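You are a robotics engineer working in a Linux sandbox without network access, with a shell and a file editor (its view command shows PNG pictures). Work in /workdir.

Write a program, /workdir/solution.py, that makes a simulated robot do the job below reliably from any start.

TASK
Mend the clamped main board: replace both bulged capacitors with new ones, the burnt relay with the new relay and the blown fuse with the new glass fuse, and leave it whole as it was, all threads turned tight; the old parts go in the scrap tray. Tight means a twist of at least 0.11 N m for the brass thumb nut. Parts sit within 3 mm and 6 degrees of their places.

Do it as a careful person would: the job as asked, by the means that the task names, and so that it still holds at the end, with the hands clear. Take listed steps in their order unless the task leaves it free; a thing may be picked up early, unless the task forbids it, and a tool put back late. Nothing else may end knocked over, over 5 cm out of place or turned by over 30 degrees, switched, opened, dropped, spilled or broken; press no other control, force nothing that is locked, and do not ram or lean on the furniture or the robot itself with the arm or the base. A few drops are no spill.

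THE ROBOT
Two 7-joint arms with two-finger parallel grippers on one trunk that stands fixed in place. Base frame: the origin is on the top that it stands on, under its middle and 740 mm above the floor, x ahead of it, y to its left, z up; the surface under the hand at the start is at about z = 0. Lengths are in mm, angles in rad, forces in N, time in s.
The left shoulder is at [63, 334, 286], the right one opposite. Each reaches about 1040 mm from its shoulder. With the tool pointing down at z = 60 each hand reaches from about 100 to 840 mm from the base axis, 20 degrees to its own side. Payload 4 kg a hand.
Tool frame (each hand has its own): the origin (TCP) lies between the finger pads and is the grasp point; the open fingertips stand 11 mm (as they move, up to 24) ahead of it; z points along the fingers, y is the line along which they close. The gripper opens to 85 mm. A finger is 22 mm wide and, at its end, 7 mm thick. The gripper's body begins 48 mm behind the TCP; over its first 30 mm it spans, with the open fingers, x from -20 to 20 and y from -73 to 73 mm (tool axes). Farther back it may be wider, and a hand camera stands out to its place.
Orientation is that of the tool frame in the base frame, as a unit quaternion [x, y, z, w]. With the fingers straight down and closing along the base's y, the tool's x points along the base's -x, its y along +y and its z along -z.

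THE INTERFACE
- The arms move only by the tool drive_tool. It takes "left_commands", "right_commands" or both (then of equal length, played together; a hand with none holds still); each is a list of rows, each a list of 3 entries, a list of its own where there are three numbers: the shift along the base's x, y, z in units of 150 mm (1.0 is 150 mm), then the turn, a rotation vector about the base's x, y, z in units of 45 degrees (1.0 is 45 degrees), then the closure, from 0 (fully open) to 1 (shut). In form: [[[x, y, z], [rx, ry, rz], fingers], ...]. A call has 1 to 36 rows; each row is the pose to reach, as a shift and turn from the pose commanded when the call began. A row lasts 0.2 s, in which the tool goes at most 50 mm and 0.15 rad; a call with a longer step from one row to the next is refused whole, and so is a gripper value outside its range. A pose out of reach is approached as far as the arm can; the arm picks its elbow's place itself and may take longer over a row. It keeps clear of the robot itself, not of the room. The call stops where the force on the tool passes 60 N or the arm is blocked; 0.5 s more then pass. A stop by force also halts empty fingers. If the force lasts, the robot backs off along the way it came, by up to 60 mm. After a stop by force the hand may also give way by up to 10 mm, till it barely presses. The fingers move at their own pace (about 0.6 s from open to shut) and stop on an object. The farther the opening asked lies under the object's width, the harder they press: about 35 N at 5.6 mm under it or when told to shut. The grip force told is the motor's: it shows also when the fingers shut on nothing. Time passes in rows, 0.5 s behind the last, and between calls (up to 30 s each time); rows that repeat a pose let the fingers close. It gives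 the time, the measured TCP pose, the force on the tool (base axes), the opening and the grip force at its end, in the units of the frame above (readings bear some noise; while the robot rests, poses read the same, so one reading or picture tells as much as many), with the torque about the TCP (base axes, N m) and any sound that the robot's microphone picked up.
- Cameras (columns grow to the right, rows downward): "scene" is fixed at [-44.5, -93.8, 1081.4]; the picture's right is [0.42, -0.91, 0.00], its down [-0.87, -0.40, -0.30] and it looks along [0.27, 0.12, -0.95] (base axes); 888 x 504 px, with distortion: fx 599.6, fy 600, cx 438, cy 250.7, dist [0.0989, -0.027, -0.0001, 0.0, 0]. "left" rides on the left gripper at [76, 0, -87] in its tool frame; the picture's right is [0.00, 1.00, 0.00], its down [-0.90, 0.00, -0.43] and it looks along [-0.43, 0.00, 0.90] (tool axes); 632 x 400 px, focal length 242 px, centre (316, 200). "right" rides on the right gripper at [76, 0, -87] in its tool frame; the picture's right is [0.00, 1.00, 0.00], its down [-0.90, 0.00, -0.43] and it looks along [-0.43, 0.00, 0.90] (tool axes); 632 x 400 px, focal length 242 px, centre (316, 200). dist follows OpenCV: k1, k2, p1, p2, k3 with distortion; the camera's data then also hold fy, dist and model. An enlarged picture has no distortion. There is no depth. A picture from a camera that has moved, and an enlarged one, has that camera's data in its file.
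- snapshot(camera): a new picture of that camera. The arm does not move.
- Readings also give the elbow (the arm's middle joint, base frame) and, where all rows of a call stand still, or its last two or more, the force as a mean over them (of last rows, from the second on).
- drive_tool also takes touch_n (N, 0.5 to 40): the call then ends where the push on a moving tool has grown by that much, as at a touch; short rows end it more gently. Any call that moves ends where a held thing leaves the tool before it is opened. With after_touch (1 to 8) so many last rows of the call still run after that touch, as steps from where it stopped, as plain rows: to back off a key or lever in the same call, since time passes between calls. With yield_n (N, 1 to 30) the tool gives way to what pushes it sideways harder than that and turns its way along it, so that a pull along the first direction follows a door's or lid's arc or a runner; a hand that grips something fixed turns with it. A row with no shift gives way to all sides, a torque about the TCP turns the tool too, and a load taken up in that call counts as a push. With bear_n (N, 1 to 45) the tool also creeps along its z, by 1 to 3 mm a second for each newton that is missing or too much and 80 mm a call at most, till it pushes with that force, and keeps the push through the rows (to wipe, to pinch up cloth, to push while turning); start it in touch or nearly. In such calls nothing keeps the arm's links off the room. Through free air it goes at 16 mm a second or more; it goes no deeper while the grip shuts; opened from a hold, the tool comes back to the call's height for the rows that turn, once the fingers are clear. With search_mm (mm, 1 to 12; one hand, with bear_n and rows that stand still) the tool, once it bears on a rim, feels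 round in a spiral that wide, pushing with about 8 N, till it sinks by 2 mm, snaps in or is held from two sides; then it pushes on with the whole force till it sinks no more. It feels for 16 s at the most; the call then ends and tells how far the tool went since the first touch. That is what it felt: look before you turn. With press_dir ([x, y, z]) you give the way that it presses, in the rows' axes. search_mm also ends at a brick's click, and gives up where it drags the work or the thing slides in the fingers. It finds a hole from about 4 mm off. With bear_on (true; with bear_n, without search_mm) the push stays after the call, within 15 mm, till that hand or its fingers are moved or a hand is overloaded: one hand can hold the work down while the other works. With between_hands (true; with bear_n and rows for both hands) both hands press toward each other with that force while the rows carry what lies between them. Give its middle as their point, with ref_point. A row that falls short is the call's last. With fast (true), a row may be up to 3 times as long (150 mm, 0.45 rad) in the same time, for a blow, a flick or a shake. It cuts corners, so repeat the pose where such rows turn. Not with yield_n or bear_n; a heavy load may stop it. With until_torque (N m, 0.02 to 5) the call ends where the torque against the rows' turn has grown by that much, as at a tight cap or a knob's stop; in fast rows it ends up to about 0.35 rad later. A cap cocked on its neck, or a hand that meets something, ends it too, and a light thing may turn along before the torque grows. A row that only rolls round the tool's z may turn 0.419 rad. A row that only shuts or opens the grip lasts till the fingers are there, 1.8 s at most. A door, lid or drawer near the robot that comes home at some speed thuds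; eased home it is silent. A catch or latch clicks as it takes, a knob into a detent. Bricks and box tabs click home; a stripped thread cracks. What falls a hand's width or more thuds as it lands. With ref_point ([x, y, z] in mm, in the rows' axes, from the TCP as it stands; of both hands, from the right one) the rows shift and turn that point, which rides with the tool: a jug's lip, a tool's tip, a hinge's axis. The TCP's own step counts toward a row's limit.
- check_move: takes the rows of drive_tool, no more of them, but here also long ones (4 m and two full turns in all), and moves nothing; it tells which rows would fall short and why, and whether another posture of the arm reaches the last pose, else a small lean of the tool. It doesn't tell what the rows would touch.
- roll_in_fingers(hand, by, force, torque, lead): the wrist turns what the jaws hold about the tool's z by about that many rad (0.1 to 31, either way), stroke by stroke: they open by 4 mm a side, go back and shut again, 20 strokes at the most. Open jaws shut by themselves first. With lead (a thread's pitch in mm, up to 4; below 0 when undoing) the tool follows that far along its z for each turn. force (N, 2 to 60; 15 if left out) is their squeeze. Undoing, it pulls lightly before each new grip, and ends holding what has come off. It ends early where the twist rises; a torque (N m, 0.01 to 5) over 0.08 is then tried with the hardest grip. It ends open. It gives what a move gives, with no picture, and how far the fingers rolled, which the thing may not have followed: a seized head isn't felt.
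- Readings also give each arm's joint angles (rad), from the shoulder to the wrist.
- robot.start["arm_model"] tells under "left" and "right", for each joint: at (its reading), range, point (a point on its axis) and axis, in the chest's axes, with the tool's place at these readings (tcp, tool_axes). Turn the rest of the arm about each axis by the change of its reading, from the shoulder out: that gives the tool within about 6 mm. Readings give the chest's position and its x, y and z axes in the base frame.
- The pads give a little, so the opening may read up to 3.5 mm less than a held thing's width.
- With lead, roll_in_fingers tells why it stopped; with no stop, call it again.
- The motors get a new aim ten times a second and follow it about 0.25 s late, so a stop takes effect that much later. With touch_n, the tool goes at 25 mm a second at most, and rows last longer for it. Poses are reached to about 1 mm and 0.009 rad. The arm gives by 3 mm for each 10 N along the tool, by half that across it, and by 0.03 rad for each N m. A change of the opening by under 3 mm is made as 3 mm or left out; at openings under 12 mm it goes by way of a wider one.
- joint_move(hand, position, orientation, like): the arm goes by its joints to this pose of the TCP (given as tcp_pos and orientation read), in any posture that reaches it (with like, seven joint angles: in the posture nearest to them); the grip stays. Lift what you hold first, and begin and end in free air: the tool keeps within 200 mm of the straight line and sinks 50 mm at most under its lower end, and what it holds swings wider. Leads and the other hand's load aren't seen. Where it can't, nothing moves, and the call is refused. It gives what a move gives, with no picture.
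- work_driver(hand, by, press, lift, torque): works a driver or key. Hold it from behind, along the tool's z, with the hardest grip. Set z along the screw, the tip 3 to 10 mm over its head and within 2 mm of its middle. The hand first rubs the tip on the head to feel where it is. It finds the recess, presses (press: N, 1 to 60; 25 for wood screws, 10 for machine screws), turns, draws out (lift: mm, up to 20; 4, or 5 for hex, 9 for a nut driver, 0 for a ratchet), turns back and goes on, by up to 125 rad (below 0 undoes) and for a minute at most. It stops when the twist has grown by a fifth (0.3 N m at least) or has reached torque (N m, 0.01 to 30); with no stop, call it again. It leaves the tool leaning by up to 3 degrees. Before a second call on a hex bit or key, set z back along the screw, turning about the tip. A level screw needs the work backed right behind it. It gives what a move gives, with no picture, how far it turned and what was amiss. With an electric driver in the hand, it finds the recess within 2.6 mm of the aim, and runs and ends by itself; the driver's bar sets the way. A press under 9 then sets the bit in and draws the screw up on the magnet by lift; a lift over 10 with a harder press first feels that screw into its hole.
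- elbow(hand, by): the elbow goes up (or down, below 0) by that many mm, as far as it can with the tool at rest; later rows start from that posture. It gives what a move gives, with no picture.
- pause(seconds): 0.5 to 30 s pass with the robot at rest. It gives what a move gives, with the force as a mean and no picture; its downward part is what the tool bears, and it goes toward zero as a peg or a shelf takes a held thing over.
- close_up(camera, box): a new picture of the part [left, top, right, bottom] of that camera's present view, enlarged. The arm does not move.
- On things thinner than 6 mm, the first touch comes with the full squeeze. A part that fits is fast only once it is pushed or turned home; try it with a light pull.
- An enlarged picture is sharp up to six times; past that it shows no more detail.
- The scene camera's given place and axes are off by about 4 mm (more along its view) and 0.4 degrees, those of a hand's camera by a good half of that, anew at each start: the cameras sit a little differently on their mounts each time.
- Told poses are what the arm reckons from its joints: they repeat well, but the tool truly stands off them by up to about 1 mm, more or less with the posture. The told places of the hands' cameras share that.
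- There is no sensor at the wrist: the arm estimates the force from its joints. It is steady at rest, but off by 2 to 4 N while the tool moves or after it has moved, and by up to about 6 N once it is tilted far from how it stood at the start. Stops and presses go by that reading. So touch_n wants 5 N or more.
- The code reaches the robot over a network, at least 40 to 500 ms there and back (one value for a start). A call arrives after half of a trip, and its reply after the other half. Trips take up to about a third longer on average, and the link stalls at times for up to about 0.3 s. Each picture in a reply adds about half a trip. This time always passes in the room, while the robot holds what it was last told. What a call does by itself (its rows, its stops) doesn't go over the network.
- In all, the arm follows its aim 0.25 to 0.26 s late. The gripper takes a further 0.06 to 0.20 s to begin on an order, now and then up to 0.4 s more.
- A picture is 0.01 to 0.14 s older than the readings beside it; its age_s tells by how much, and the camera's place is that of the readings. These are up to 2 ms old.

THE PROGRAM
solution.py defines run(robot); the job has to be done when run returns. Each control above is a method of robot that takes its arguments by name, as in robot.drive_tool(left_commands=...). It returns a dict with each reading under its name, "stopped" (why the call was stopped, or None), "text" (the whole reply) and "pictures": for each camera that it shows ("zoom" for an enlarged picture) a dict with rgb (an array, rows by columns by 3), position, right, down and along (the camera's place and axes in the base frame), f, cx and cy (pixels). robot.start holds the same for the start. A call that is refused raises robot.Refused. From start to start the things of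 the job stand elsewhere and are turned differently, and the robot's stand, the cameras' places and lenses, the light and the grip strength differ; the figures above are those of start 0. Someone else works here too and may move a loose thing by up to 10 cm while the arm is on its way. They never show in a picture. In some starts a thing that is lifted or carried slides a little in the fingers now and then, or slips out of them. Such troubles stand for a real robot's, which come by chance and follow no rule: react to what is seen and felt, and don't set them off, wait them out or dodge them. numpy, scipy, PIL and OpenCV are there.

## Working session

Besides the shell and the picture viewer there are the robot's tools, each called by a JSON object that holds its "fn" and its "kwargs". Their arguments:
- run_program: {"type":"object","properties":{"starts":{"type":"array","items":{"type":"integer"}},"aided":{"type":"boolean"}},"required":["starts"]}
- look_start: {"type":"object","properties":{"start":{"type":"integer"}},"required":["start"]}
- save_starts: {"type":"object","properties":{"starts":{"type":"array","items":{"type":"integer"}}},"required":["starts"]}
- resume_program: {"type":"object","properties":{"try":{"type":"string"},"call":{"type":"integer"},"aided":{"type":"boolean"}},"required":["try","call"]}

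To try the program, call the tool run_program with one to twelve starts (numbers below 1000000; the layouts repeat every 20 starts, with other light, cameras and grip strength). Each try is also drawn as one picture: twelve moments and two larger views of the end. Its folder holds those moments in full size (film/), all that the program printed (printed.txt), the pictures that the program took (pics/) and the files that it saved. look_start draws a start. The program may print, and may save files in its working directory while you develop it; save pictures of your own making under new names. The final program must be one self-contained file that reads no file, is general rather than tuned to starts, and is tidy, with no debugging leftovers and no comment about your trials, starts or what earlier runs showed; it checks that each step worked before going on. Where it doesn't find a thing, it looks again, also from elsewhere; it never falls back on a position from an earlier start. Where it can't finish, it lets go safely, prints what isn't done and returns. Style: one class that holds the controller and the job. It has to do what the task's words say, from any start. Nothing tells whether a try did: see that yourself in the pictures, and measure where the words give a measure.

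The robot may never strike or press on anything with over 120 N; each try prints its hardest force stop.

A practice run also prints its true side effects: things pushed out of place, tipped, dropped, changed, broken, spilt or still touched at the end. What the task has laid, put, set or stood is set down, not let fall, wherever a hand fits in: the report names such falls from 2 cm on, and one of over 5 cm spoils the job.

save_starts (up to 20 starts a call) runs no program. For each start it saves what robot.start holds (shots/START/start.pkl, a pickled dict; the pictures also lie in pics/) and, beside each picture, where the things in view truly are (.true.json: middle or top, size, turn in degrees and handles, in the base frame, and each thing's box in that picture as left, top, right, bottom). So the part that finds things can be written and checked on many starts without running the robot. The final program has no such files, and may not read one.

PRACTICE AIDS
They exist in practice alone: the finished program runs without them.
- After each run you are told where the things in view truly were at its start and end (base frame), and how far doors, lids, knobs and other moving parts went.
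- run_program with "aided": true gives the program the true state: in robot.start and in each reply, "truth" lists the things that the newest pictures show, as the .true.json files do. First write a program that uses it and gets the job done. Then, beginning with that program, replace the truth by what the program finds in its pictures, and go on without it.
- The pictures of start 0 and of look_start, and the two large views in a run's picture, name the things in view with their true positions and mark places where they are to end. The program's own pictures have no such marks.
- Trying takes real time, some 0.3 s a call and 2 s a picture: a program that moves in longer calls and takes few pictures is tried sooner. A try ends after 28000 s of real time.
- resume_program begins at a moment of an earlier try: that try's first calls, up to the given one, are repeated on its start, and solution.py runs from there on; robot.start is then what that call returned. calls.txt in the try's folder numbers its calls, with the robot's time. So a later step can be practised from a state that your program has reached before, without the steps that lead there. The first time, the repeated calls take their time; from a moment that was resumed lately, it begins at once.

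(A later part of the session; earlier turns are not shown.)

View /workdir/v/a.png

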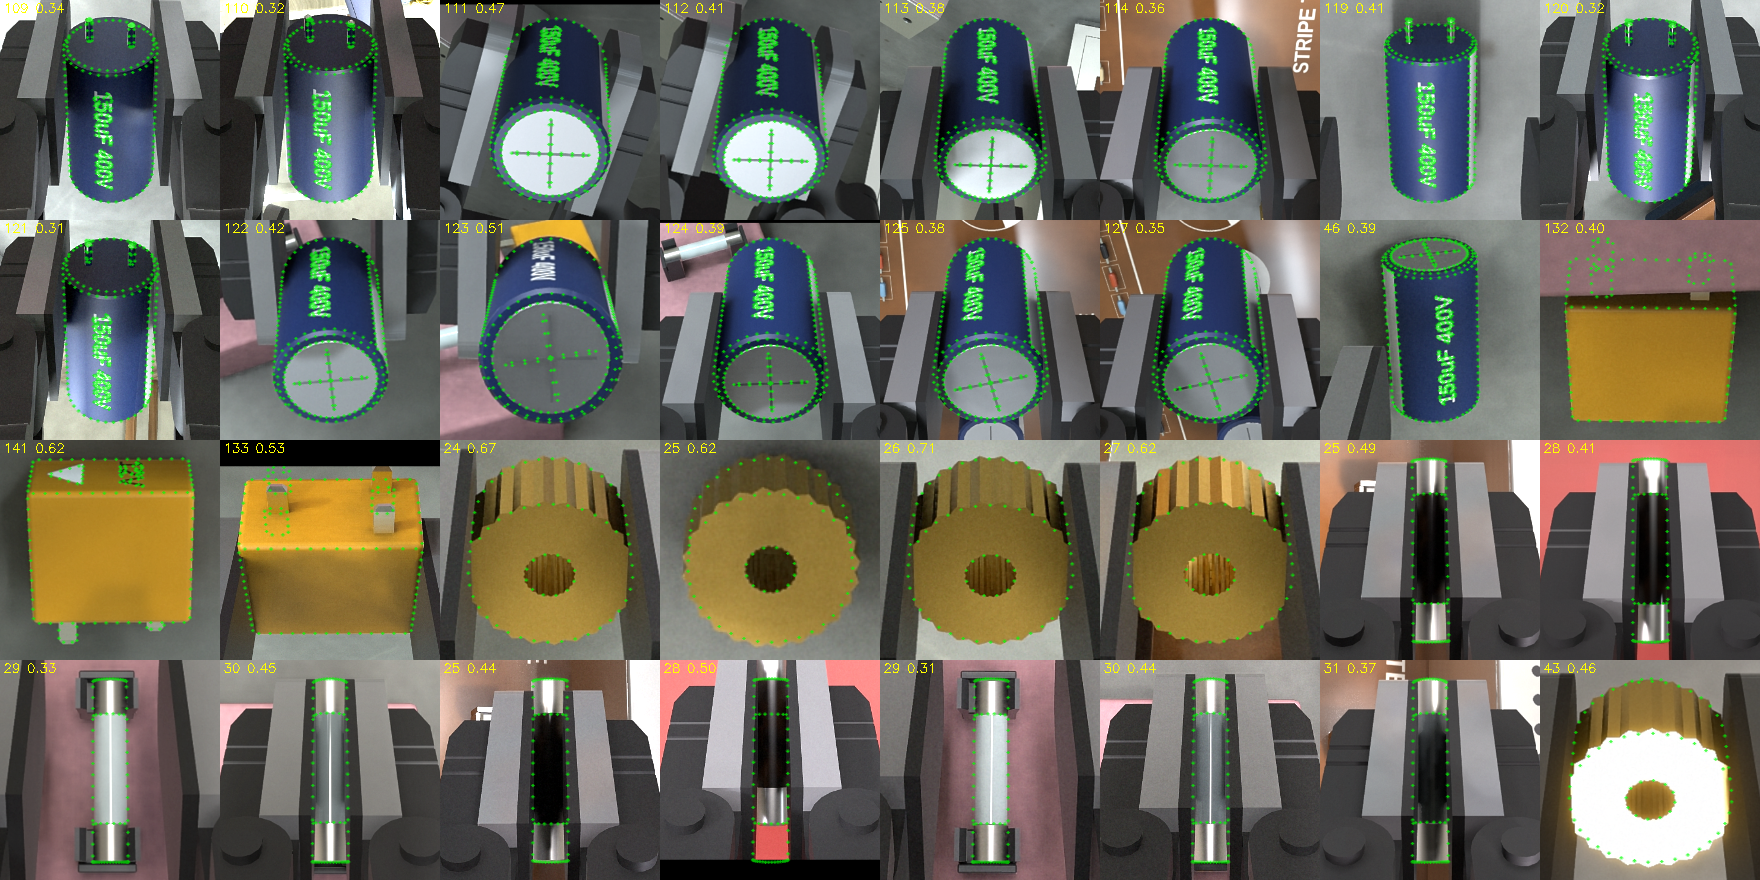

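```bash
cd /workdir && wc -l src/*.py && cat src/p0_head.py
```

```text
   349 src/p0_head.py
   455 src/p1_motion.py
   342 src/p2_vision.py
   216 src/p2x_finding.py
   340 src/p3_handling.py
   335 src/p4_job.py
  2037 total
"""Mend the clamped main board with two arms and their hand cameras.

Lengths are in mm, forces in N. A pose is a 4 x 4 matrix in the base frame.
The board's frame lies on the bench under the middle of the shield cover, with y along the cover.
A part's frame lies in the middle of its underside, with z up and its stripe or triangle toward -x.
"""
from itertools import product

import cv2
import numpy as np
from scipy.optimize import least_squares
from scipy.spatial import ConvexHull
from scipy.spatial.transform import Rotation

LEFT, RIGHT = "left", "right"
OTHER = {LEFT: RIGHT, RIGHT: LEFT}
UP = np.array([0.0, 0.0, 1.0])
DOWN = np.diag([-1.0, 1.0, -1.0, 1.0])
RESTING = (0.1, 0.0, 1.55, 0.0, 1.49)  # joints 2 to 6 of an arm that waits
FAR = 40.0  # gaps wider than this all count the same

# The board's drawing, in the board's frame.
BOARD_TOP = 35.5
COVER_TOP = 83.3
STUD_TOP = 90.0
STUDS = (89.0, -89.0)
CAPACITOR_SOCKETS = (54.0, 18.0, -18.0)
RELAY_SOCKET = -54.0
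FUSE_SEAT = (-49.0, 0.0, 46.0)
SPARE_FUSE = (-84.0, 0.0, 31.0)  # in the foam's frame
THREAD_PITCH = 0.8
TIGHT = 0.2  # N m
COLLAR = (6.75, 4.0)  # radius and height of the nut's foot
COVER_LIFT, COVER_SLIDE = 13.0, 210.0  # the cover's ends are open, so just over the studs it can slide off

# Half extents along x and y, corner radius and height of each part's body.
BODIES = {
    "capacitor": (11.0, 11.0, 11.0, 40.0),
    "relay": (14.0, 7.0, 0.0, 26.0),
    "fuse": (3.15, 3.15, 3.15, 32.0),
    "nut": (9.2, 9.2, 9.2, 14.0),
    "cover": (26.0, 102.0, 0.0, 47.5),
    "tray": (75.0, 60.0, 12.0, 28.0),
    "foam": (108.5, 26.5, 0.0, 20.0),
}
PINS = {"capacitor": ((-5, 0), (5, 0)), "relay": ((-8, -4), (-8, 4), (8, 0))}
HOLES = {"capacitor": (3.0, 3.0), "relay": (4.6, 2.4)}
PIN_LENGTH = 6.0
FOOT_GRIP = {"capacitor": 14.0, "relay": 10.0}  # how much of a body the fingers cover from below
TOP_GRIP = {"capacitor": 20.0, "relay": 13.0, "nut": 11.5, "cover": 20.0}  # and from above
NEW_PARTS = ("first new capacitor", "second new capacitor", "new relay")
HOVER = 55.0
SEEN = 0.26  # the share of its edges that a thing has to show
OFFSETS = np.array([(0, 0, 0), (0, 0, 0), (0, 1, 0), (0, -1, 0), (1, 0, 0), (-1, 0, 0), (1, 1, 0), (-1, -1, 0), (1, -1, 0),
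                    (-1, 1, 0)], float)  # tried in turn where a part misses its place
DOT_PITCH = np.array([6.667, 6.643])  # of the 6 x 21 dots on the cover

# Each colour's hue among log(red / green) and log(blue / green), the hue's spread, the saturations where the colour
# begins and is full, and the share of these that glare takes away.
COLOURS = {"board": (-43, 0, 0.08, 0.25, 0), "foam": (17, 0, 0.1, 0.2, 0), "tray": (-1, 0, 0.35, 0.6, 0.3),
           "capacitor": (110, 0, 0.16, 0.34, 0), "relay": (-75, 8, 0.2, 0.45, 0.55), "nut": (-76, 3, 0.12, 0.34, 0.3)}

# The board seen from above: colour, height, then x from, x to, y from, y to and weight of each patch.
BOARD_PATTERN = [
    ("board", 36, [(-85, 168, -132, 132, -1), (-65, 148, -112, 112, 1), (-30, 30, -104, 104, 0)]),
    ("board", 83, [(-45, 45, -100, 100, 1), (-26, 26, -100, 100, -2)]),
    ("nut", 95, [(-8, 8, 81, 97, 10), (-8, 8, -97, -81, 10)]),
]

LEAFLET = (210.0, 298.0, 27.0)  # half its width, the length of its face and how far that leans back
LAMP = (90, 310, -610, -490, 765, 1200)

# What stands fixed round the board: x from, x to, y from, y to, height.
FIXTURES = {
    "board": [(-66, 148, -140, 114, 36), (-21, 103, -149, -137, 42), (-21, 103, 112, 123, 42),
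              (-21, 103, -170, -147, 8), (-21, 103, 121, 145, 8), (-59, -48, -122, -90, 47),
              (36, 146, -130, 105, 40), (52, 146, -130, 105, 54)],
    "tall parts": [(68, 142, -122, 97, 98)],
    "clips": [(-56, -42, -18, -10, 50), (-56, -42, 10, 18, 50)],
    "walls": [(435, 900, -900, 1500, 2000), (-900, 900, -900, -610, 2000)],
    "next bench": [(-100, 435, 395, 700, 90), (225, 435, 375, 900, 275), (-300, 435, 640, 1500, 330)],
}


def pose(place=(0, 0, 0), axes=np.eye(3)):
    frame = np.eye(4)
    frame[:3, :3], frame[:3, 3] = axes, place
    return frame


def shift(x=0.0, y=0.0, z=0.0):
    return pose((x, y, z))


def turn(axis, degrees):
    frame = np.eye(4)
    i, j = {"x": (1, 2), "y": (2, 0), "z": (0, 1)}[axis]
    cos, sin = np.cos(np.radians(degrees)), np.sin(np.radians(degrees))
    frame[i, i], frame[i, j], frame[j, i], frame[j, j] = cos, -sin, sin, cos
    return frame


def twist(six):
    """The pose (or stack of poses) that is shifted by three numbers and turned by three more."""
    six = np.asarray(six, float)
    frames = np.tile(np.eye(4), six.shape[:-1] + (1, 1))
    frames[..., :3, :3], frames[..., :3, 3] = Rotation.from_rotvec(six[..., 3:]).as_matrix(), six[..., :3]
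    return frames


def inverse(frame):
    return np.linalg.inv(frame)


def carry(frame, points):
    """Points of a frame (or of a stack of frames) in the frame's parent."""
    return np.asarray(points, float) @ np.swapaxes(frame[..., :3, :3], -1, -2) + (
        frame[:3, 3] if frame.ndim == 2 else frame[..., None, :3, 3])


def difference(start, goal):
    """The shift and the rotation vector that lead from one pose (or stack of poses) to another."""
    rotation = goal[..., :3, :3] @ np.swapaxes(start[..., :3, :3], -1, -2)
    return goal[..., :3, 3] - start[..., :3, 3], Rotation.from_matrix(rotation).as_rotvec()


def norm(vectors):
    return np.linalg.norm(vectors, axis=-1)


def unit(vectors):
    return vectors / np.maximum(norm(vectors), 1e-9)[..., None]


def solid(frame, x0, x1, y0, y1, z0, z1, radius=0.0):
    """A box in a frame, its upright edges rounded by the radius."""
    half = np.array([(x1 - x0) / 2 - radius, (y1 - y0) / 2 - radius, (z1 - z0) / 2])
    return frame @ shift((x0 + x1) / 2, (y0 + y1) / 2, (z0 + z1) / 2), half, radius


def raised(tool, height):
    """A tool's pose drawn back as nearly upward as it can be without sweeping a finger sideways."""
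    return shift(*height * unit(UP - tool[2, 1] * tool[:3, 1])) @ tool


def fingertip(width):
    """How far the fingertips stand ahead of the TCP at this opening."""
    return 23.7 - 0.9 * (57.2 - np.sqrt(57.2 ** 2 - (width / 2 - 4.7) ** 2))


def sample(image, pixels):
    """An image's values at a grid of pixels; zero outside."""
    pixels = np.clip(pixels, -9, 9000).astype(np.float32)
    return cv2.remap(image, pixels[..., 0], pixels[..., 1], cv2.INTER_LINEAR)


def blur(image, radius):
    return cv2.GaussianBlur(image, (0, 0), radius)


def lattice(xs, ys, z=0.0):
    return np.stack(np.broadcast_arrays(np.asarray(xs, float)[:, None], ys, z), axis=-1)


def kind_of(name):
    return name.split()[-1]


def middle_of(name, frame):
    return carry(frame, (0, 0, BODIES[kind_of(name)][3] / 2))


def corners_of(name, frame, spare=0.0):
    half_x, half_y, _, height = BODIES[kind_of(name)]
    return carry(frame, rings(half_x + spare, half_y + spare, 0, -spare, height + spare))


def lowest(name, frame, pins=True):
    """The height of a part's lowest point."""
    kind, up = kind_of(name), frame[2, :3]
    low = -width_of(name, frame, UP) / 2 + up[2] * BODIES[kind][3] / 2
    return frame[2, 3] + min(low, *(up @ (x, y, -PIN_LENGTH) for x, y in PINS.get(kind, ()) if pins), np.inf)


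def width_of(name, frame, direction):
    """How wide a part's body is along a direction."""
    half_x, half_y, radius, height = BODIES[kind_of(name)]
    x, y, z = np.abs(direction @ frame[:3, :3])
    return 2 * ((half_x - radius) * x + (half_y - radius) * y + radius * np.hypot(x, y)) + height * z


def squared(name, frame, direction):
    """A part turned about its middle by the least that lays a face, or its round side, square to a direction."""
    half_x, _, radius, _ = BODIES[kind_of(name)]
    local = direction @ frame[:3, :3]
    if radius == half_x and abs(local[2]) < 0.75:
        normal = unit(local * (1, 1, 0))
    else:
        normal = np.sign(local) * (np.abs(local) == np.abs(local).max())
    rotation = Rotation.align_vectors([direction], [frame[:3, :3] @ normal])[0].as_matrix()
    middle = middle_of(name, frame)
    return pose(middle, rotation) @ shift(*-middle) @ frame


def rings(half_x, half_y, radius, *heights):
    """The corners of a rounded rectangle at some heights."""
    angles = np.radians(np.arange(5, 360, 10))
    around = np.c_[np.cos(angles), np.sin(angles)]
    ring = np.unique(np.sign(around) * (half_x - radius, half_y - radius) + radius * around, axis=0)
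    return np.array([(*corner, z) for z in heights for corner in ring])


def hull_edges(corners, tinted=1):
    """The edges of a convex piece: both ends, the normals to the left and right, and how each edge shows."""
    hull, edges = ConvexHull(corners), []
    for face, (vertices, neighbours) in enumerate(zip(hull.simplices, hull.neighbors)):
        for opposite, neighbour in enumerate(neighbours):
            left, right = hull.equations[[face, neighbour], :3]
            ends = corners[np.delete(vertices, opposite)]
            if neighbour > face and left @ right < 0.9999:
                start, end = ends if np.cross(left, right) @ (ends[1] - ends[0]) > 0 else ends[::-1]
                edges.append((*start, *end, *left, *right, 0.5 * (left @ right < 0.8), tinted, 0))
    return edges


def mark_edges(loops, surface, tinted=1):
    """The same for marks on a surface. Their outlines run with the thing's colour on the left."""
    edges = []
    for loop in loops:
        points, normals = surface(*np.transpose(loop).astype(float))
        edges += [(*start, *end, *normal, *normal, 1, 0, tinted)
                  for start, end, normal in zip(points, np.roll(points, -1, axis=0), normals)]
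    return edges


def end_face(height, facing=1):
    return lambda x, y: (np.c_[x, facing * y, 0 * x + height], np.outer(1 + 0 * x, facing * UP))


def sleeve(radius):
    """A cylinder's side, by height and by arc from its -x side."""
    def surface(z, arc):
        normals = np.c_[-np.cos(arc / radius), np.sin(arc / radius), 0 * z]
        return radius * normals + np.outer(z, UP), normals
    return surface


def oblong(x0, x1, y0, y1, pieces=1):
    return np.r_[np.linspace((x0, y0), (x0, y1), pieces + 1), np.linspace((x1, y1), (x1, y0), pieces + 1)]


def circle(radius, step=15):
    angles = np.radians(np.arange(0, 360, step))
    return radius * np.c_[np.cos(angles), -np.sin(angles)]


def lettering(word, starts, ends, stroke):
    """The outlines of letters that stand 4 mm high across the x axis, each between its start and end."""
    sheet = np.zeros((100, 1000), np.uint8)
    for letter, start, end in zip(word, starts, ends):
        glyph = cv2.putText(np.zeros((200, 200), np.uint8), letter, (30, 160), cv2.FONT_HERSHEY_SIMPLEX, 5, 255, stroke)
        x, y, width, height = cv2.boundingRect(glyph)
        box = sheet[10:72 if letter.islower() else 90, round(20 * start) + 150:round(20 * end) + 150]
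        box[:] = cv2.resize(glyph[y:y + height, x:x + width], box.shape[::-1])[::-1]
    loops = cv2.findContours(sheet, cv2.RETR_LIST, cv2.CHAIN_APPROX_NONE)[0]
    return [(cv2.approxPolyDP(loop, 3, True)[:, 0] - (150, 50)) / 20 for loop in loops]


def wireframe(step, body, *details):
    """A thing's edges cut into short bits (middle, stride, and on as for an edge): the plain body's, then all."""
    bits = []
    for edges in (body, body + sum(details, [])):
        edges = np.array(edges)
        counts = np.ceil(norm(edges[:, 3:6] - edges[:, :3]) / step).astype(int)
        shares = np.concatenate([np.arange(count) + 0.5 for count in counts])[:, None]
        edges[:, 3:6] = (edges[:, 3:6] - edges[:, :3]) / counts[:, None]
        edges = np.repeat(edges, counts, axis=0)
        edges[:, :3] += shares * edges[:, 3:6]
        bits.append(edges.astype(np.float32))
    return bits


RATING = lettering("150uF400V", (5.4, 8.3, 11.3, 14.4, 17.6, 22.3, 25.4, 28.4, 31.2),
                   (8.1, 11.1, 14.1, 17.2, 20.6, 25.4, 28.2, 31.2, 34.8), 18)
VOLTAGE = lettering("12V", (-5.1, -2.0, 1.1), (-2.4, 0.8, 4.9), 13)
WIREFRAMES = {
    "capacitor": wireframe(
        2, hull_edges(np.vstack([rings(11, 11, 11, 0.8, 39.2), rings(10.2, 10.2, 10.2, 0, 40)])),
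        *(hull_edges(rings(0.6, 0.6, 0.6, -5.7, -0.2)[::5] + (x, y, 0), 0) for x, y in PINS["capacitor"]),
        mark_edges([circle(9)], end_face(40.3)),
        mark_edges([oblong(-7, 7, -0.25, 0.25), oblong(-0.25, 0.25, -7, 7)], end_face(40.3), 0),
        mark_edges([oblong(0.8, 39.2, -6.3, 6.3, 5), *(oblong(z, z + 5.4, 1.1, -1.1) for z in (6.6, 17.3, 28)),
                    *(loop + (0, arc) for loop in RATING for arc in (-18.2, 18.2))], sleeve(11))),
    "relay": wireframe(
        2, hull_edges(rings(13.8, 6.8, 0, 0.2, 25.8)),
        *(hull_edges(rings(1.6, 0.5, 0, -5.4, -0.2) + (x, y, 0), 0) for x, y in PINS["relay"]),
        mark_edges([[(-11, 0), (-4.8, 4.1), (-4.8, -4.1)], *(loop[:, ::-1] * (1, -1) + (3.6, 0) for loop in VOLTAGE)],
                   end_face(26))),
    "nut": wireframe(
        2, hull_edges(rings(9, 9, 9, COLLAR[1], 14)), hull_edges(rings(*[COLLAR[0]] * 3, 0, COLLAR[1] - 0.2), 0),
        mark_edges([circle(2.8, 30)], end_face(14), 0), mark_edges([circle(2.8, 30)], end_face(0, -1), 0)),
    "fuse": wireframe(
        2, hull_edges(rings(3.15, 3.15, 3.15, 0, 32), 0),
        mark_edges([np.c_[np.full(16, z), np.arange(16) * 1.237] for z in (6.4, 25.6)], sleeve(3.15), 0)),
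    "tray": wireframe(6, hull_edges(rings(75, 60, 12, 0, 28))),
    "foam": wireframe(6, hull_edges(rings(108.5, 26.5, 0, 0, 20))),
}

# The ways that each plain body can rest, and the turns about its middle that change little but its details.
RESTS = {"capacitor": (0, 90), "relay": (0, 90), "nut": (0, 90, 180), "fuse": (90,), "tray": (0,), "foam": (0,)}
LIKENESSES = {
    "capacitor": [turn("x", tilt) @ turn("z", roll) for tilt in (0, 180) for roll in range(0, 360, 3)],
    "relay": [turn("y", tilt) @ turn("z", roll) for tilt in range(0, 360, 90) for roll in (0, 180)],
    "nut": [np.eye(4), shift(z=COLLAR[1]) @ turn("x", 180)],
}


class NoWay(RuntimeError):
    """No collision-free way was found, and nothing has been touched."""


class Mender:
    def __init__(self, robot):
        self.robot = robot
        self.now = dict(robot.start)
        self.random = np.random.default_rng(0)
        self.arms = {hand: self.read_arm(hand) for hand in OTHER}
        self.aim = {hand: self.tool(hand) for hand in OTHER}
        self.closure = {hand: 0.0 for hand in OTHER}
        self.held = {hand: None for hand in OTHER}  # name, and pose in the tool's frame
        self.grip_width = {hand: 0.0 for hand in OTHER}
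        self.mount = {hand: inverse(self.tool(hand)) @ self.told_camera(robot.start["pictures"][hand])
                      for hand in OTHER}
        self.mount_error = {hand: np.eye(4) for hand in OTHER}
        self.cast = {camera: self.colour_cast(picture) for camera, picture in robot.start["pictures"].items()}
        self.board = None
        self.bias = {hand: np.eye(4) for hand in OTHER}  # from the board to where each arm reckons it to be
        self.seats = {}  # where each of the board's parts belongs
        self.things = {}  # the pose of each part that is not in a hand
        self.fitted = set()  # parts that are fast in their places
        self.astray = set()  # parts that have to be looked for
        self.worn = set()  # parts that are to be scrapped
        self.solids = {
            "bench": [solid(np.eye(4), -2000, 2000, -2000, 2000, -500, 0)],
            "trunk": [solid(np.eye(4), -50, 50, -50, 50, 0, 106, 50),
                      solid(np.eye(4), -120, 83, -26, 26, 0, 108),
                      solid(shift(z=104) @ turn("y", -14), -24, 24, -24, 24, 0, 700, 24),
                      solid(np.eye(4), -320, -20, -120, 120, 640, 950)],
        }
```

```bash
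cd /workdir && cat src/p1_motion.py
```

```text
    # ---------------------------------------------------------------- readings

    def call(self, control, **arguments):
        reply = getattr(self.robot, control)(**arguments)
        self.now.update(reply)
        return reply

    def tool(self, hand):
        return pose(self.now[hand + "_tcp_pos"], Rotation.from_quat(self.now[hand + "_orientation"]).as_matrix())

    def joints(self, hand):
        return np.array(self.now[hand + "_joint angles"], float)

    def opening(self, hand):
        return float(self.now[hand + "_opening"])

    def force(self, hand):
        return np.array(self.now[hand + "_wrist_force"], float)

    def height(self, hand):
        return float(self.now[hand + "_tcp_pos"][2])

    def heard(self, *sounds):
        lines = [line for line in self.now["text"].splitlines() if "heard" in line]
        return any(sound in line for line in lines for sound in sounds)

    # ---------------------------------------------------------------- kinematics

    def read_arm(self, hand):
        model, chest = self.robot.start["arm_model"][hand], np.array(self.robot.start["chest position"])
        axes = unit(np.array(model["axis"], float))
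        cross = np.cross(axes[:, None], -np.eye(3))
        tool_axes = Rotation.from_matrix(np.array(model["tool_axes"]).T).as_matrix()
        return {"at": np.array(model["at"]), "range": np.array(model["range"]), "axes": axes, "cross": cross,
                "points": np.array(model["point"]) + chest, "tool": pose(np.array(model["tcp"]) + chest, tool_axes)}

    def forward(self, hand, joints):
        """Tool poses, joint points and joint axes for a stack of postures."""
        arm = self.arms[hand]
        angles = (joints - arm["at"])[:, :, None, None]
        steps = np.eye(3) + np.sin(angles) * arm["cross"] + (1 - np.cos(angles)) * (arm["cross"] @ arm["cross"])
        frames = np.tile(np.eye(4), (len(joints), 1, 1))
        points, axes = np.empty((2, len(joints), 7, 3))
        for i, (point, axis) in enumerate(zip(arm["points"], arm["axes"])):
            points[:, i] = frames[:, :3, :3] @ point + frames[:, :3, 3]
            axes[:, i] = frames[:, :3, :3] @ axis
            frames[:, :3, :3] = frames[:, :3, :3] @ steps[:, i]
            frames[:, :3, 3] = points[:, i] - frames[:, :3, :3] @ point
        return frames @ arm["tool"], points, axes

    def converge(self, hand, joints, goals, rounds, inset=0.0):
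        """Least-norm steps toward the goals, as the arm takes them; also how well each posture serves."""
        low, high = self.arms[hand]["range"].T
        for _ in range(rounds):
            tools, points, axes = self.forward(hand, joints)
            way, rotation = difference(tools, goals)
            error = np.hstack([way / 300, rotation])
            jacobian = np.concatenate([np.cross(axes, tools[:, None, :3, 3] - points) / 300, axes], axis=2)
            square = jacobian.transpose(0, 2, 1) @ jacobian
            damping = 1e-5 + 0.02 * (error ** 2).sum(axis=1)[:, None, None]
            step = (jacobian @ np.linalg.solve(square + damping * np.eye(6), error[..., None]))[..., 0]
            step *= np.minimum(1, 0.5 / np.maximum(np.abs(step).max(axis=1), 1e-9))[:, None]
            joints = np.clip(joints + step, low + inset, high - inset)
        ease = np.minimum(np.sqrt(np.abs(np.linalg.eigvalsh(square)[:, 0])),
                          2 * np.minimum(joints - low, high - joints).min(axis=1))
        return joints, np.where(norm(error) < 0.004, ease, 0.0)

    @staticmethod
    def fill_in(tracks):
        """Tracks of poses with the straight ways between them filled in."""
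        filled = [tracks[:, 0]]
        for start, goal in zip(tracks.swapaxes(0, 1), tracks.swapaxes(0, 1)[1:]):
            way, rotation = difference(start, goal)
            count = int(np.ceil(max(norm(way).max() / 14, norm(rotation).max() / 0.2, 1)))
            for share in np.arange(1, count + 1) / count:
                step = start.copy()
                step[:, :3, :3] = Rotation.from_rotvec(rotation * share).as_matrix() @ start[:, :3, :3]
                step[:, :3, 3] += way * share
                filled.append(step)
        return np.stack(filled, axis=1)

    def follow(self, hand, joints, tracks):
        """The postures that the arm passes along filled-in tracks, and the least ease on the way."""
        passed, least = [], np.ones(len(joints))
        for goals in tracks.swapaxes(0, 1):
            joints, ease = self.converge(hand, joints, goals, 3)
            passed.append(joints)
            least = np.minimum(least, ease)
        return np.stack(passed, axis=1), least

    # ---------------------------------------------------------------- clearance

    @staticmethod
    def hand_shape(width):
        """Balls (x, y, z, radius) that cover the gripper, camera and wrist, in the tool's frame."""
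        half, tip, shut = width / 2, fingertip(width), 1 - width / 85
        finger = [(x, half + y, tip, 0) for x in (-11, 0, 11) for y in (0, 6.6)]
        finger += [(x, half + 3.3, tip - back, 3.4) for x in (-8, 8) for back in (4, 12, 21, 30)]
        finger += [(x, half + 10, tip - back, 3.7) for x in (-4, 4) for back in (10, 17, 24, 31)]
        finger += [(x, half + y, tip - back, 6.5) for x in (-8, 8) for y, back in ((9, 41), (17, 46), (25.5, 50))]
        finger += [(x, half + 7, tip - 58, 8) for x in (-13, 13)]
        knuckle, elbow = np.array([half + 25.5, tip - 50]), np.array([65 - 8 * shut, 22 * shut - 86])
        finger += [(x, *(knuckle + (elbow - knuckle) * share), 9) for x in (-7, 7) for share in (0.33, 0.67, 1)]
        finger += [(0, 21, -75, 26), (62, 24, -153, 31)]
        middle = [(83, 0, -98, 26), (55, 0, -115, 15), (-42, 0, -104, 31), (0, 0, -112, 44), (0, 0, -150, 47),
                  (0, 0, -190, 47), (0, 0, -230, 47), (0, 0, -270, 56), (0, 0, -309, 68)]
        return np.vstack([finger, np.array(finger) * [1, -1, 1, 1], middle])

    @staticmethod
    def part_shape(name):
        """Balls that cover a part, in its own frame."""
        half_x, half_y, _, height = BODIES[kind_of(name)]
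        radius = min(half_x, half_y, height / 2, 13)
        low = radius - PIN_LENGTH * (kind_of(name) in PINS)
        spans = ((radius - half_x, half_x - radius), (radius - half_y, half_y - radius), (low, height - radius))
        counts = [int(np.ceil((b - a) / (1.6 * radius))) + 1 for a, b in spans]
        centres = list(product(*(np.linspace(*span, count) for span, count in zip(spans, counts))))
        return np.c_[centres, np.full(len(centres), 1.25 * radius)]

    def load_shape(self, hand):
        """Balls that cover what the hand holds, in the tool's frame."""
        if not self.held[hand]:
            return np.zeros((0, 4))
        name, grip = self.held[hand]
        return self.placed(self.part_shape(name), grip)

    @staticmethod
    def placed(shape, frames):
        centres = carry(frames, shape[:, :3])
        return np.concatenate([centres, np.broadcast_to(shape[:, 3:], centres.shape[:-1] + (1,))], axis=-1)

    @staticmethod
    def arm_shape(points):
        """Balls over the column (4), the upper arm (7) and the forearm (4) for stacks of joint points."""
        shoulder, elbow, wrist = points[:, 1], points[:, 3], points[:, 5]
        centres = [points[:, 0] * [1, 1, 0] + [0, 0, z] for z in (25, 85, 145, 205)]
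        centres += [shoulder + (elbow - shoulder) * share for share in (0, 0.17, 0.33, 0.5, 0.67, 0.83, 1)]
        centres += [elbow + (wrist - elbow) * share for share in (0.2, 0.4, 0.6, 0.8)]
        radii = np.array([58, 58, 58, 64, 80, 76, 68, 64, 68, 78, 86, 78, 66, 60, 66], float)
        return np.concatenate([np.stack(centres, axis=1), np.tile(radii[:, None], (len(points), 1, 1))], axis=2)

    def body(self, hand, joints=None, width=None):
        """Balls over a whole arm, as it stands or in the given posture."""
        tools, points, _ = self.forward(hand, np.array([self.joints(hand) if joints is None else joints]))
        shape = self.hand_shape(self.opening(hand) if width is None else width)
        if joints is None:
            shape = np.vstack([shape, self.load_shape(hand)])
        return np.vstack([self.arm_shape(points)[0], self.placed(shape, tools[0])])

    def obstacles(self, skip=()):
        found = [each for name, solids in self.solids.items() if name not in skip for each in solids]
        for name, frame in self.things.items():
            if name not in skip and name not in self.astray:
                half_x, half_y, radius, height = BODIES[kind_of(name)]
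                if name == "tray":
                    found += [solid(frame, side * half_x - 2.5, side * half_x + 2.5, -half_y, half_y, 0, height)
                              for side in (0.98, -0.98)]
                    found += [solid(frame, -half_x, half_x, side * half_y - 2.5, side * half_y + 2.5, 0, height)
                              for side in (0.98, -0.98)]
                    height = 4
                found.append(solid(frame, -half_x, half_x, -half_y, half_y, 0, height, radius))
        return found

    def gaps(self, balls, skip=(), others=None):
        """The distance from each ball to the nearest obstacle or other ball."""
        centres, radii = balls[..., :3].reshape(-1, 3), balls[..., 3].reshape(-1)
        gaps = np.full(len(radii), FAR)
        low, high = (centres - radii[:, None] - FAR).T.copy(), (centres + radii[:, None] + FAR).T.copy()

        def near(middle, reach):
            close = (low[2] < middle[2] + reach[2]) & (high[2] > middle[2] - reach[2])
            for axis in (0, 1):
                close &= (low[axis] < middle[axis] + reach[axis]) & (high[axis] > middle[axis] - reach[axis])
            return np.flatnonzero(close)

        for frame, half, radius in self.obstacles(skip):
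            which = near(frame[:3, 3], np.abs(frame[:3, :3]) @ half + radius)
            if len(which):
                x, y, z = (np.abs((centres[which] - frame[:3, 3]) @ frame[:3, :3]) - half).T
                flat = np.hypot(np.maximum(x, 0), np.maximum(y, 0)) + np.minimum(np.maximum(x, y), 0) - radius
                gap = np.hypot(np.maximum(flat, 0), np.maximum(z, 0)) + np.minimum(np.maximum(flat, z), 0)
                gaps[which] = np.minimum(gaps[which], gap - radii[which])
        for group in [] if others is None else np.array_split(others, 1 + len(others) // 14):
            first, last = (group[:, :3] - group[:, 3:]).min(axis=0), (group[:, :3] + group[:, 3:]).max(axis=0)
            which = near((first + last) / 2, (last - first) / 2)
            if len(which):
                gap = (norm(centres[which, None] - group[:, :3]) - group[:, 3]).min(axis=1)
                gaps[which] = np.minimum(gaps[which], gap - radii[which])
        return gaps.reshape(balls.shape[:-1])

    def arm_gaps(self, hand, joints, shape, others):
        """The gap of the arm's links to everything, the hand included, for a stack of postures."""
        tools, points, _ = self.forward(hand, joints)
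        links = self.arm_shape(points)
        outer = self.placed(shape[shape[:, 3] > 8.5], tools)
        inner = norm(outer[:, :, None, :3] - links[:, None, :8, :3]) - outer[:, :, None, 3] - links[:, None, :8, 3]
        return np.minimum(self.gaps(links[:, 5:], others=others).min(axis=1), inner.min(axis=(1, 2))), tools

    # ---------------------------------------------------------------- planning

    def rank(self, hand, options, width, skip, others, slack):
        """Of options (cost, poses): those in reach that leave the hand room, best first; all costs; all tracks."""
        if not options:
            return np.zeros(0, int), None, None
        shape = self.hand_shape(self.opening(hand) if width is None else width)
        tracks = self.fill_in(np.array([poses for _, poses in options]))
        room = self.gaps(self.placed(shape, tracks), skip, others)
        costs = np.array([cost for cost, _ in options], float)
        costs += 0.15 * np.maximum(0, 10 - room[:, :, shape[:, 3] > 6].min(axis=(1, 2)))
        room = room.min(axis=(1, 2))
        if self.held[hand]:
            load = self.placed(self.load_shape(hand), tracks[:, 0])
            room = np.minimum(room, self.gaps(load, skip, others).min(axis=1))
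        spans = norm(carry(tracks, [(0, 0, -309)])[:, :, 0] - self.arms[hand]["points"][1])
        usable = np.flatnonzero((room >= slack) & (spans.max(axis=1) < 730) & (spans.min(axis=1) > 250))
        return usable[np.argsort(costs[usable], kind="stable")], costs, tracks

    @staticmethod
    def strain(ease, gap):
        return 0.06 * np.maximum(0, 30 - gap) + 8 * np.maximum(0, 0.3 - ease)

    def postures(self, hand, options, width=None, skip=(), others=None, slack=0.5, batches=8):
        """For options (cost, poses), yields the index and first and last posture of those that work, best first."""
        shape = self.hand_shape(self.opening(hand) if width is None else width)
        others = self.body(OTHER[hand]) if others is None else others
        usable, costs, tracks = self.rank(hand, options, width, skip, others, slack)
        low, high = self.arms[hand]["range"].T
        for first in range(0, min(len(usable), 10 * batches), 10):
            which = np.repeat(usable[first:first + 10], 24)
            seeds = self.random.uniform(low, high, (len(which), 7))
            seeds[:, 1] = np.abs(seeds[:, 1]) / 2
            seeds[::3] = self.joints(hand) + self.random.normal(0, 0.5, (len(seeds[::3]), 7))
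            seeds[::24] = self.joints(hand)
            joints, ease = self.converge(hand, seeds, tracks[which, 0], 40, inset=0.08)
            which, joints = which[ease > 0.08], joints[ease > 0.08]
            if not len(which):
                continue
            passed, ease = self.follow(hand, joints, tracks[which])
            gap = self.arm_gaps(hand, passed.reshape(-1, 7), shape, others)[0].reshape(len(which), -1).min(axis=1)
            travel = np.abs(joints - self.joints(hand)) * [1.5, 1.5, 1.2, 1.2, 0.8, 0.8, 0.4]
            wound = (passed[:, [0, -1]] ** 2 @ [0.05, 0.1, 0.15, 0, 0.15, 0, 0.12]).mean(axis=1)
            total = costs[which] + 0.3 * norm(travel) + wound + self.strain(ease, gap)
            for i in [i for i in np.argsort(total) if ease[i] > 0.08 and gap[i] > 0][:6]:
                yield which[i], passed[i, 0], passed[i, -1]

    def route(self, hand, goal):
        """Postures that lead from the present one to the goal without touching anything, or None."""
        start, others = self.joints(hand), self.body(OTHER[hand])
        shape = np.vstack([self.hand_shape(self.opening(hand)), self.load_shape(hand)])
        ends = np.array([start, goal])

        def room(joints):
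            gap, tools = self.arm_gaps(hand, joints, shape, others)
            return np.minimum(gap, self.gaps(self.placed(shape, tools), others=others).min(axis=1))

        spare = room(ends) - 1

        def free(a, b):
            stride = np.abs(b - a) @ [700, 700, 500, 500, 300, 300, 110]
            joints = np.linspace(a, b, int(stride / 24) + 3)
            wanted = np.minimum(14, (spare + 25 * norm(joints[:, None] - ends)).min(axis=1))
            return all((room(joints[part]) >= wanted[part]).all() for part in (slice(2, None, 5), slice(None)))

        if free(start, goal):
            return [goal]
        tools = self.forward(hand, ends)[0]
        for rise in (40, 90, 160, 260):
            higher = tools.copy()
            higher[:, 2, 3] = np.maximum(tools[:, 2, 3], tools[:, 2, 3].min() + rise)
            path = [start, *self.converge(hand, ends, higher, 15, inset=0.05)[0], goal]
            if all(free(a, b) for a, b in zip(path, path[1:])):
                return self.shortened(path, free)
        path = self.grow_trees(hand, start, goal, free)
        return path and self.shortened(path, free)

    def grow_trees(self, hand, start, goal, free):
        """Grows random trees of postures from both ends till they meet."""
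        low, high = self.arms[hand]["range"].T
        trees = ([[start]], [[goal]])

        def nearest(tree, joints):
            return tree[np.argmin([norm(branch[-1] - joints) for branch in tree])]

        for attempt in range(500):
            side = attempt % 2
            centre = start + (goal - start) * self.random.uniform()
            wish = np.clip(centre + self.random.normal(0, 0.3 + attempt / 400, 7), low + 0.2, high - 0.2)
            branch = nearest(trees[side], wish)
            tip = branch[-1] + (wish - branch[-1]) * min(1, self.random.uniform(0.2, 1) / norm(wish - branch[-1]))
            if free(branch[-1], tip):
                trees[side].append(branch + [tip])
                facing = nearest(trees[1 - side], tip)
                if free(tip, facing[-1]):
                    path = branch + [tip] + facing[::-1]
                    return path[::-1] if side else path
        return None

    @staticmethod
    def shortened(path, free):
        kept, at = [], 0
        while at < len(path) - 1:
            at = next(to for to in range(len(path) - 1, at, -1) if to == at + 1 or free(path[at], path[to]))
            kept.append(path[at])
        return kept

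    # ---------------------------------------------------------------- moving

    def swing(self, hand, goal, splits=2):
        """Goes straight in joint space, in pieces short enough for the tool to keep near a line."""
        start = self.joints(hand)
        tools = self.forward(hand, np.linspace(start, goal, 13))[0]
        places = tools[:, :3, 3]
        bulge = norm(places - np.linspace(places[0], places[-1], 13)).max()
        if bulge > 110 or places[:, 2].min() < min(places[0, 2], places[-1, 2]) - 30:
            return self.swing(hand, (start + goal) / 2, splits) and self.swing(hand, goal, splits)
        try:
            self.call("joint_move", hand=hand, position=places[-1].tolist(), like=goal.tolist(),
                      orientation=Rotation.from_matrix(tools[-1, :3, :3]).as_quat().tolist())
        except self.robot.Refused:
            if np.abs(goal - start).max() < 0.3:
                self.glide(hand, tools[-1])
                return True
            return splits > 0 and self.swing(hand, (start + goal) / 2, splits - 1) and self.swing(hand, goal, splits - 1)
        self.aim[hand] = self.tool(hand) if self.now["stopped"] else tools[-1]
        self.check_hold(hand)
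        if self.now["stopped"]:
            raise RuntimeError(f"the {hand} arm was held up: {self.now['stopped']}")
        return np.abs(self.joints(hand) - goal).max() < 0.25

    def travel(self, hand, goal):
        """Takes the arm to a posture along a free route; tells whether it got there."""
        for _ in range(2):
            if np.abs(goal - self.joints(hand)).max() < 0.004:
                return True
            path = self.route(hand, goal)
            if not path:
                break
            if all(self.swing(hand, joints) for joints in path):
                return True
        return False

    def convey(self, hand, options, width, skip, slack):
        """Carries a part to one of the options along straight lines, as low as is clear; returns its poses or None."""
        others, here = self.body(OTHER[hand]), self.aim[hand]
        shape = np.vstack([self.hand_shape(self.opening(hand)), self.load_shape(hand)])
        ranked = self.rank(hand, options, width, skip, others, slack)[0][:40]
        spare = self.gaps(self.placed(shape, here), others=others).min() - 1
        found = []
        for rise in (0, 15, 35, 60, 100, 150):
            if not len(ranked) or len(found) > 3:
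                break
            firsts = np.array([options[index][1][0] for index in ranked])
            ways = np.stack([np.broadcast_to(here, firsts.shape)] * 2 + [firsts] * 2, axis=1)
            ways[:, 1:3, 2, 3] += rise
            ways[:, 1, 2, 3] = np.maximum(ways[:, 1, 2, 3], ways[:, 2, 2, 3])
            if rise > 15:
                ways[:, 2, 2, 3] = np.maximum(ways[:, 2, 2, 3], ways[:, 1, 2, 3] - rise)
            tracks = self.fill_in(ways)
            room = self.gaps(self.placed(shape, tracks), others=others).min(axis=2)
            places = tracks[:, :, :3, 3]
            wanted = np.minimum(spare + 0.1 * norm(places - places[:, :1]),
                                room[:, -1:] - 1 + 0.1 * norm(places - places[:, -1:]))
            clear = np.flatnonzero((room >= np.minimum(wanted, 9)).all(axis=1))
            if not len(clear):
                continue
            ends = self.fill_in(np.array([options[index][1] for index in ranked[clear]]))
            passed, ease = self.follow(hand, np.tile(self.joints(hand), (len(clear), 1)),
                                       np.concatenate([tracks[clear], ends], axis=1))
            gap = self.arm_gaps(hand, passed.reshape(-1, 7), shape, others)[0].reshape(len(clear), -1).min(axis=1)
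            found += [(options[ranked[i]][0] + rise / 40 + self.strain(ease[k], gap[k]), ranked[i], ways[i])
                      for k, i in enumerate(clear) if ease[k] > 0.12 and gap[k] > 0]
        if not found:
            return None
        _, index, way = min(found, key=lambda each: each[0])
        for step in way[1:]:
            if self.apart(self.aim[hand], step) > 0.5:
                self.glide(hand, step)
        return options[index][1]

    def approach(self, hand, options, width=None, skip=(), slack=0.5):
        """Goes to the first pose of the best option whose poses can all be driven; returns that option's poses."""
        poses = self.convey(hand, options, width, skip, slack) if self.held[hand] else None
        if poses:
            return poses
        for tried, (index, joints, _) in enumerate(self.postures(hand, options, width, skip, slack=slack)):
            if self.travel(hand, joints):
                return options[index][1]
            if tried >= 5:
                break
        raise NoWay(f"the {hand} hand has no free way")

    def play(self, hand, way, rotation, count, dwell=0, pivot=np.zeros(3), **options):
        """Shifts the tool and turns it about a point (given from the TCP) evenly over so many rows, then dwells."""
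        shares = np.minimum(np.arange(1, count + dwell + 1) / count, 1)[:, None]
        turns = Rotation.from_rotvec(rotation * shares)
        shifts = way * shares + pivot - turns.as_matrix() @ pivot
        rows = [[(step / 150).tolist(), (rotation * share / (np.pi / 4)).tolist(), self.closure[hand]]
                for step, share in zip(shifts, shares)]
        self.call("drive_tool", **{hand + "_commands": rows}, **options)
        aim = self.aim[hand]
        self.aim[hand] = pose(aim[:3, 3] + shifts[-1], turns[-1].as_matrix() @ aim[:3, :3])
        if self.now["stopped"]:
            self.aim[hand] = self.tool(hand)
        self.check_hold(hand)

    def drive(self, hand, goal, pace=25.0, dwell=0, **options):
        """Goes straight to a pose, by at most pace mm a row."""
        way, rotation = difference(self.aim[hand], goal)
        count = int(np.clip(np.ceil(max(norm(way) / pace, norm(rotation) / 0.12)), 1, 36 - dwell))
        self.play(hand, way, rotation, count, dwell, **options)

    def glide(self, hand, goal, pace=25.0):
        """Goes straight through free air and makes sure that the tool got there."""
        for _ in range(2):
            self.drive(hand, goal, pace)
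            way, rotation = difference(self.tool(hand), goal)
            if self.now["stopped"]:
                break
            if norm(way) < 2.5 and norm(rotation) < 0.04:
                return
            self.aim[hand] = self.tool(hand)
        raise RuntimeError(f"the {hand} hand was held up: {self.now['stopped']}")

    def settle(self, hand, goal):
        """Trims the aim if the measured pose is further off the goal than the joints' steps explain."""
        for _ in range(2):
            way, rotation = difference(self.tool(hand), goal)
            if norm(way) < 0.8 and norm(rotation) < 0.008:
                break
            self.play(hand, way, rotation, 1 + int(max(norm(way) / 10, norm(rotation) / 0.1)), 1)

    def move_by(self, hand, x=0.0, y=0.0, z=0.0, pace=25.0, dwell=0, **options):
        self.drive(hand, shift(x, y, z) @ self.aim[hand], pace, dwell, **options)

    def set_fingers(self, hand, width):
        self.closure[hand] = float(np.clip(1 - width / 85, 0, 1))
        self.play(hand, np.zeros(3), np.zeros(3), 1)

    def check_hold(self, hand):
        if self.held[hand] and self.opening(hand) < self.grip_width[hand] - 3:
            name = self.let_go(hand)
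            self.astray.add(name)
            raise RuntimeError(f"the {name} slipped out of the {hand} hand")

    def let_go(self, hand):
        """Notes that the hand no longer has its part."""
        (name, grip), self.held[hand] = self.held[hand], None
        self.things[name] = self.tool(hand) @ grip
        return name

    @staticmethod
    def apart(first, second):
        way, rotation = difference(first, second)
        return norm(way) + 30 * norm(rotation)
```

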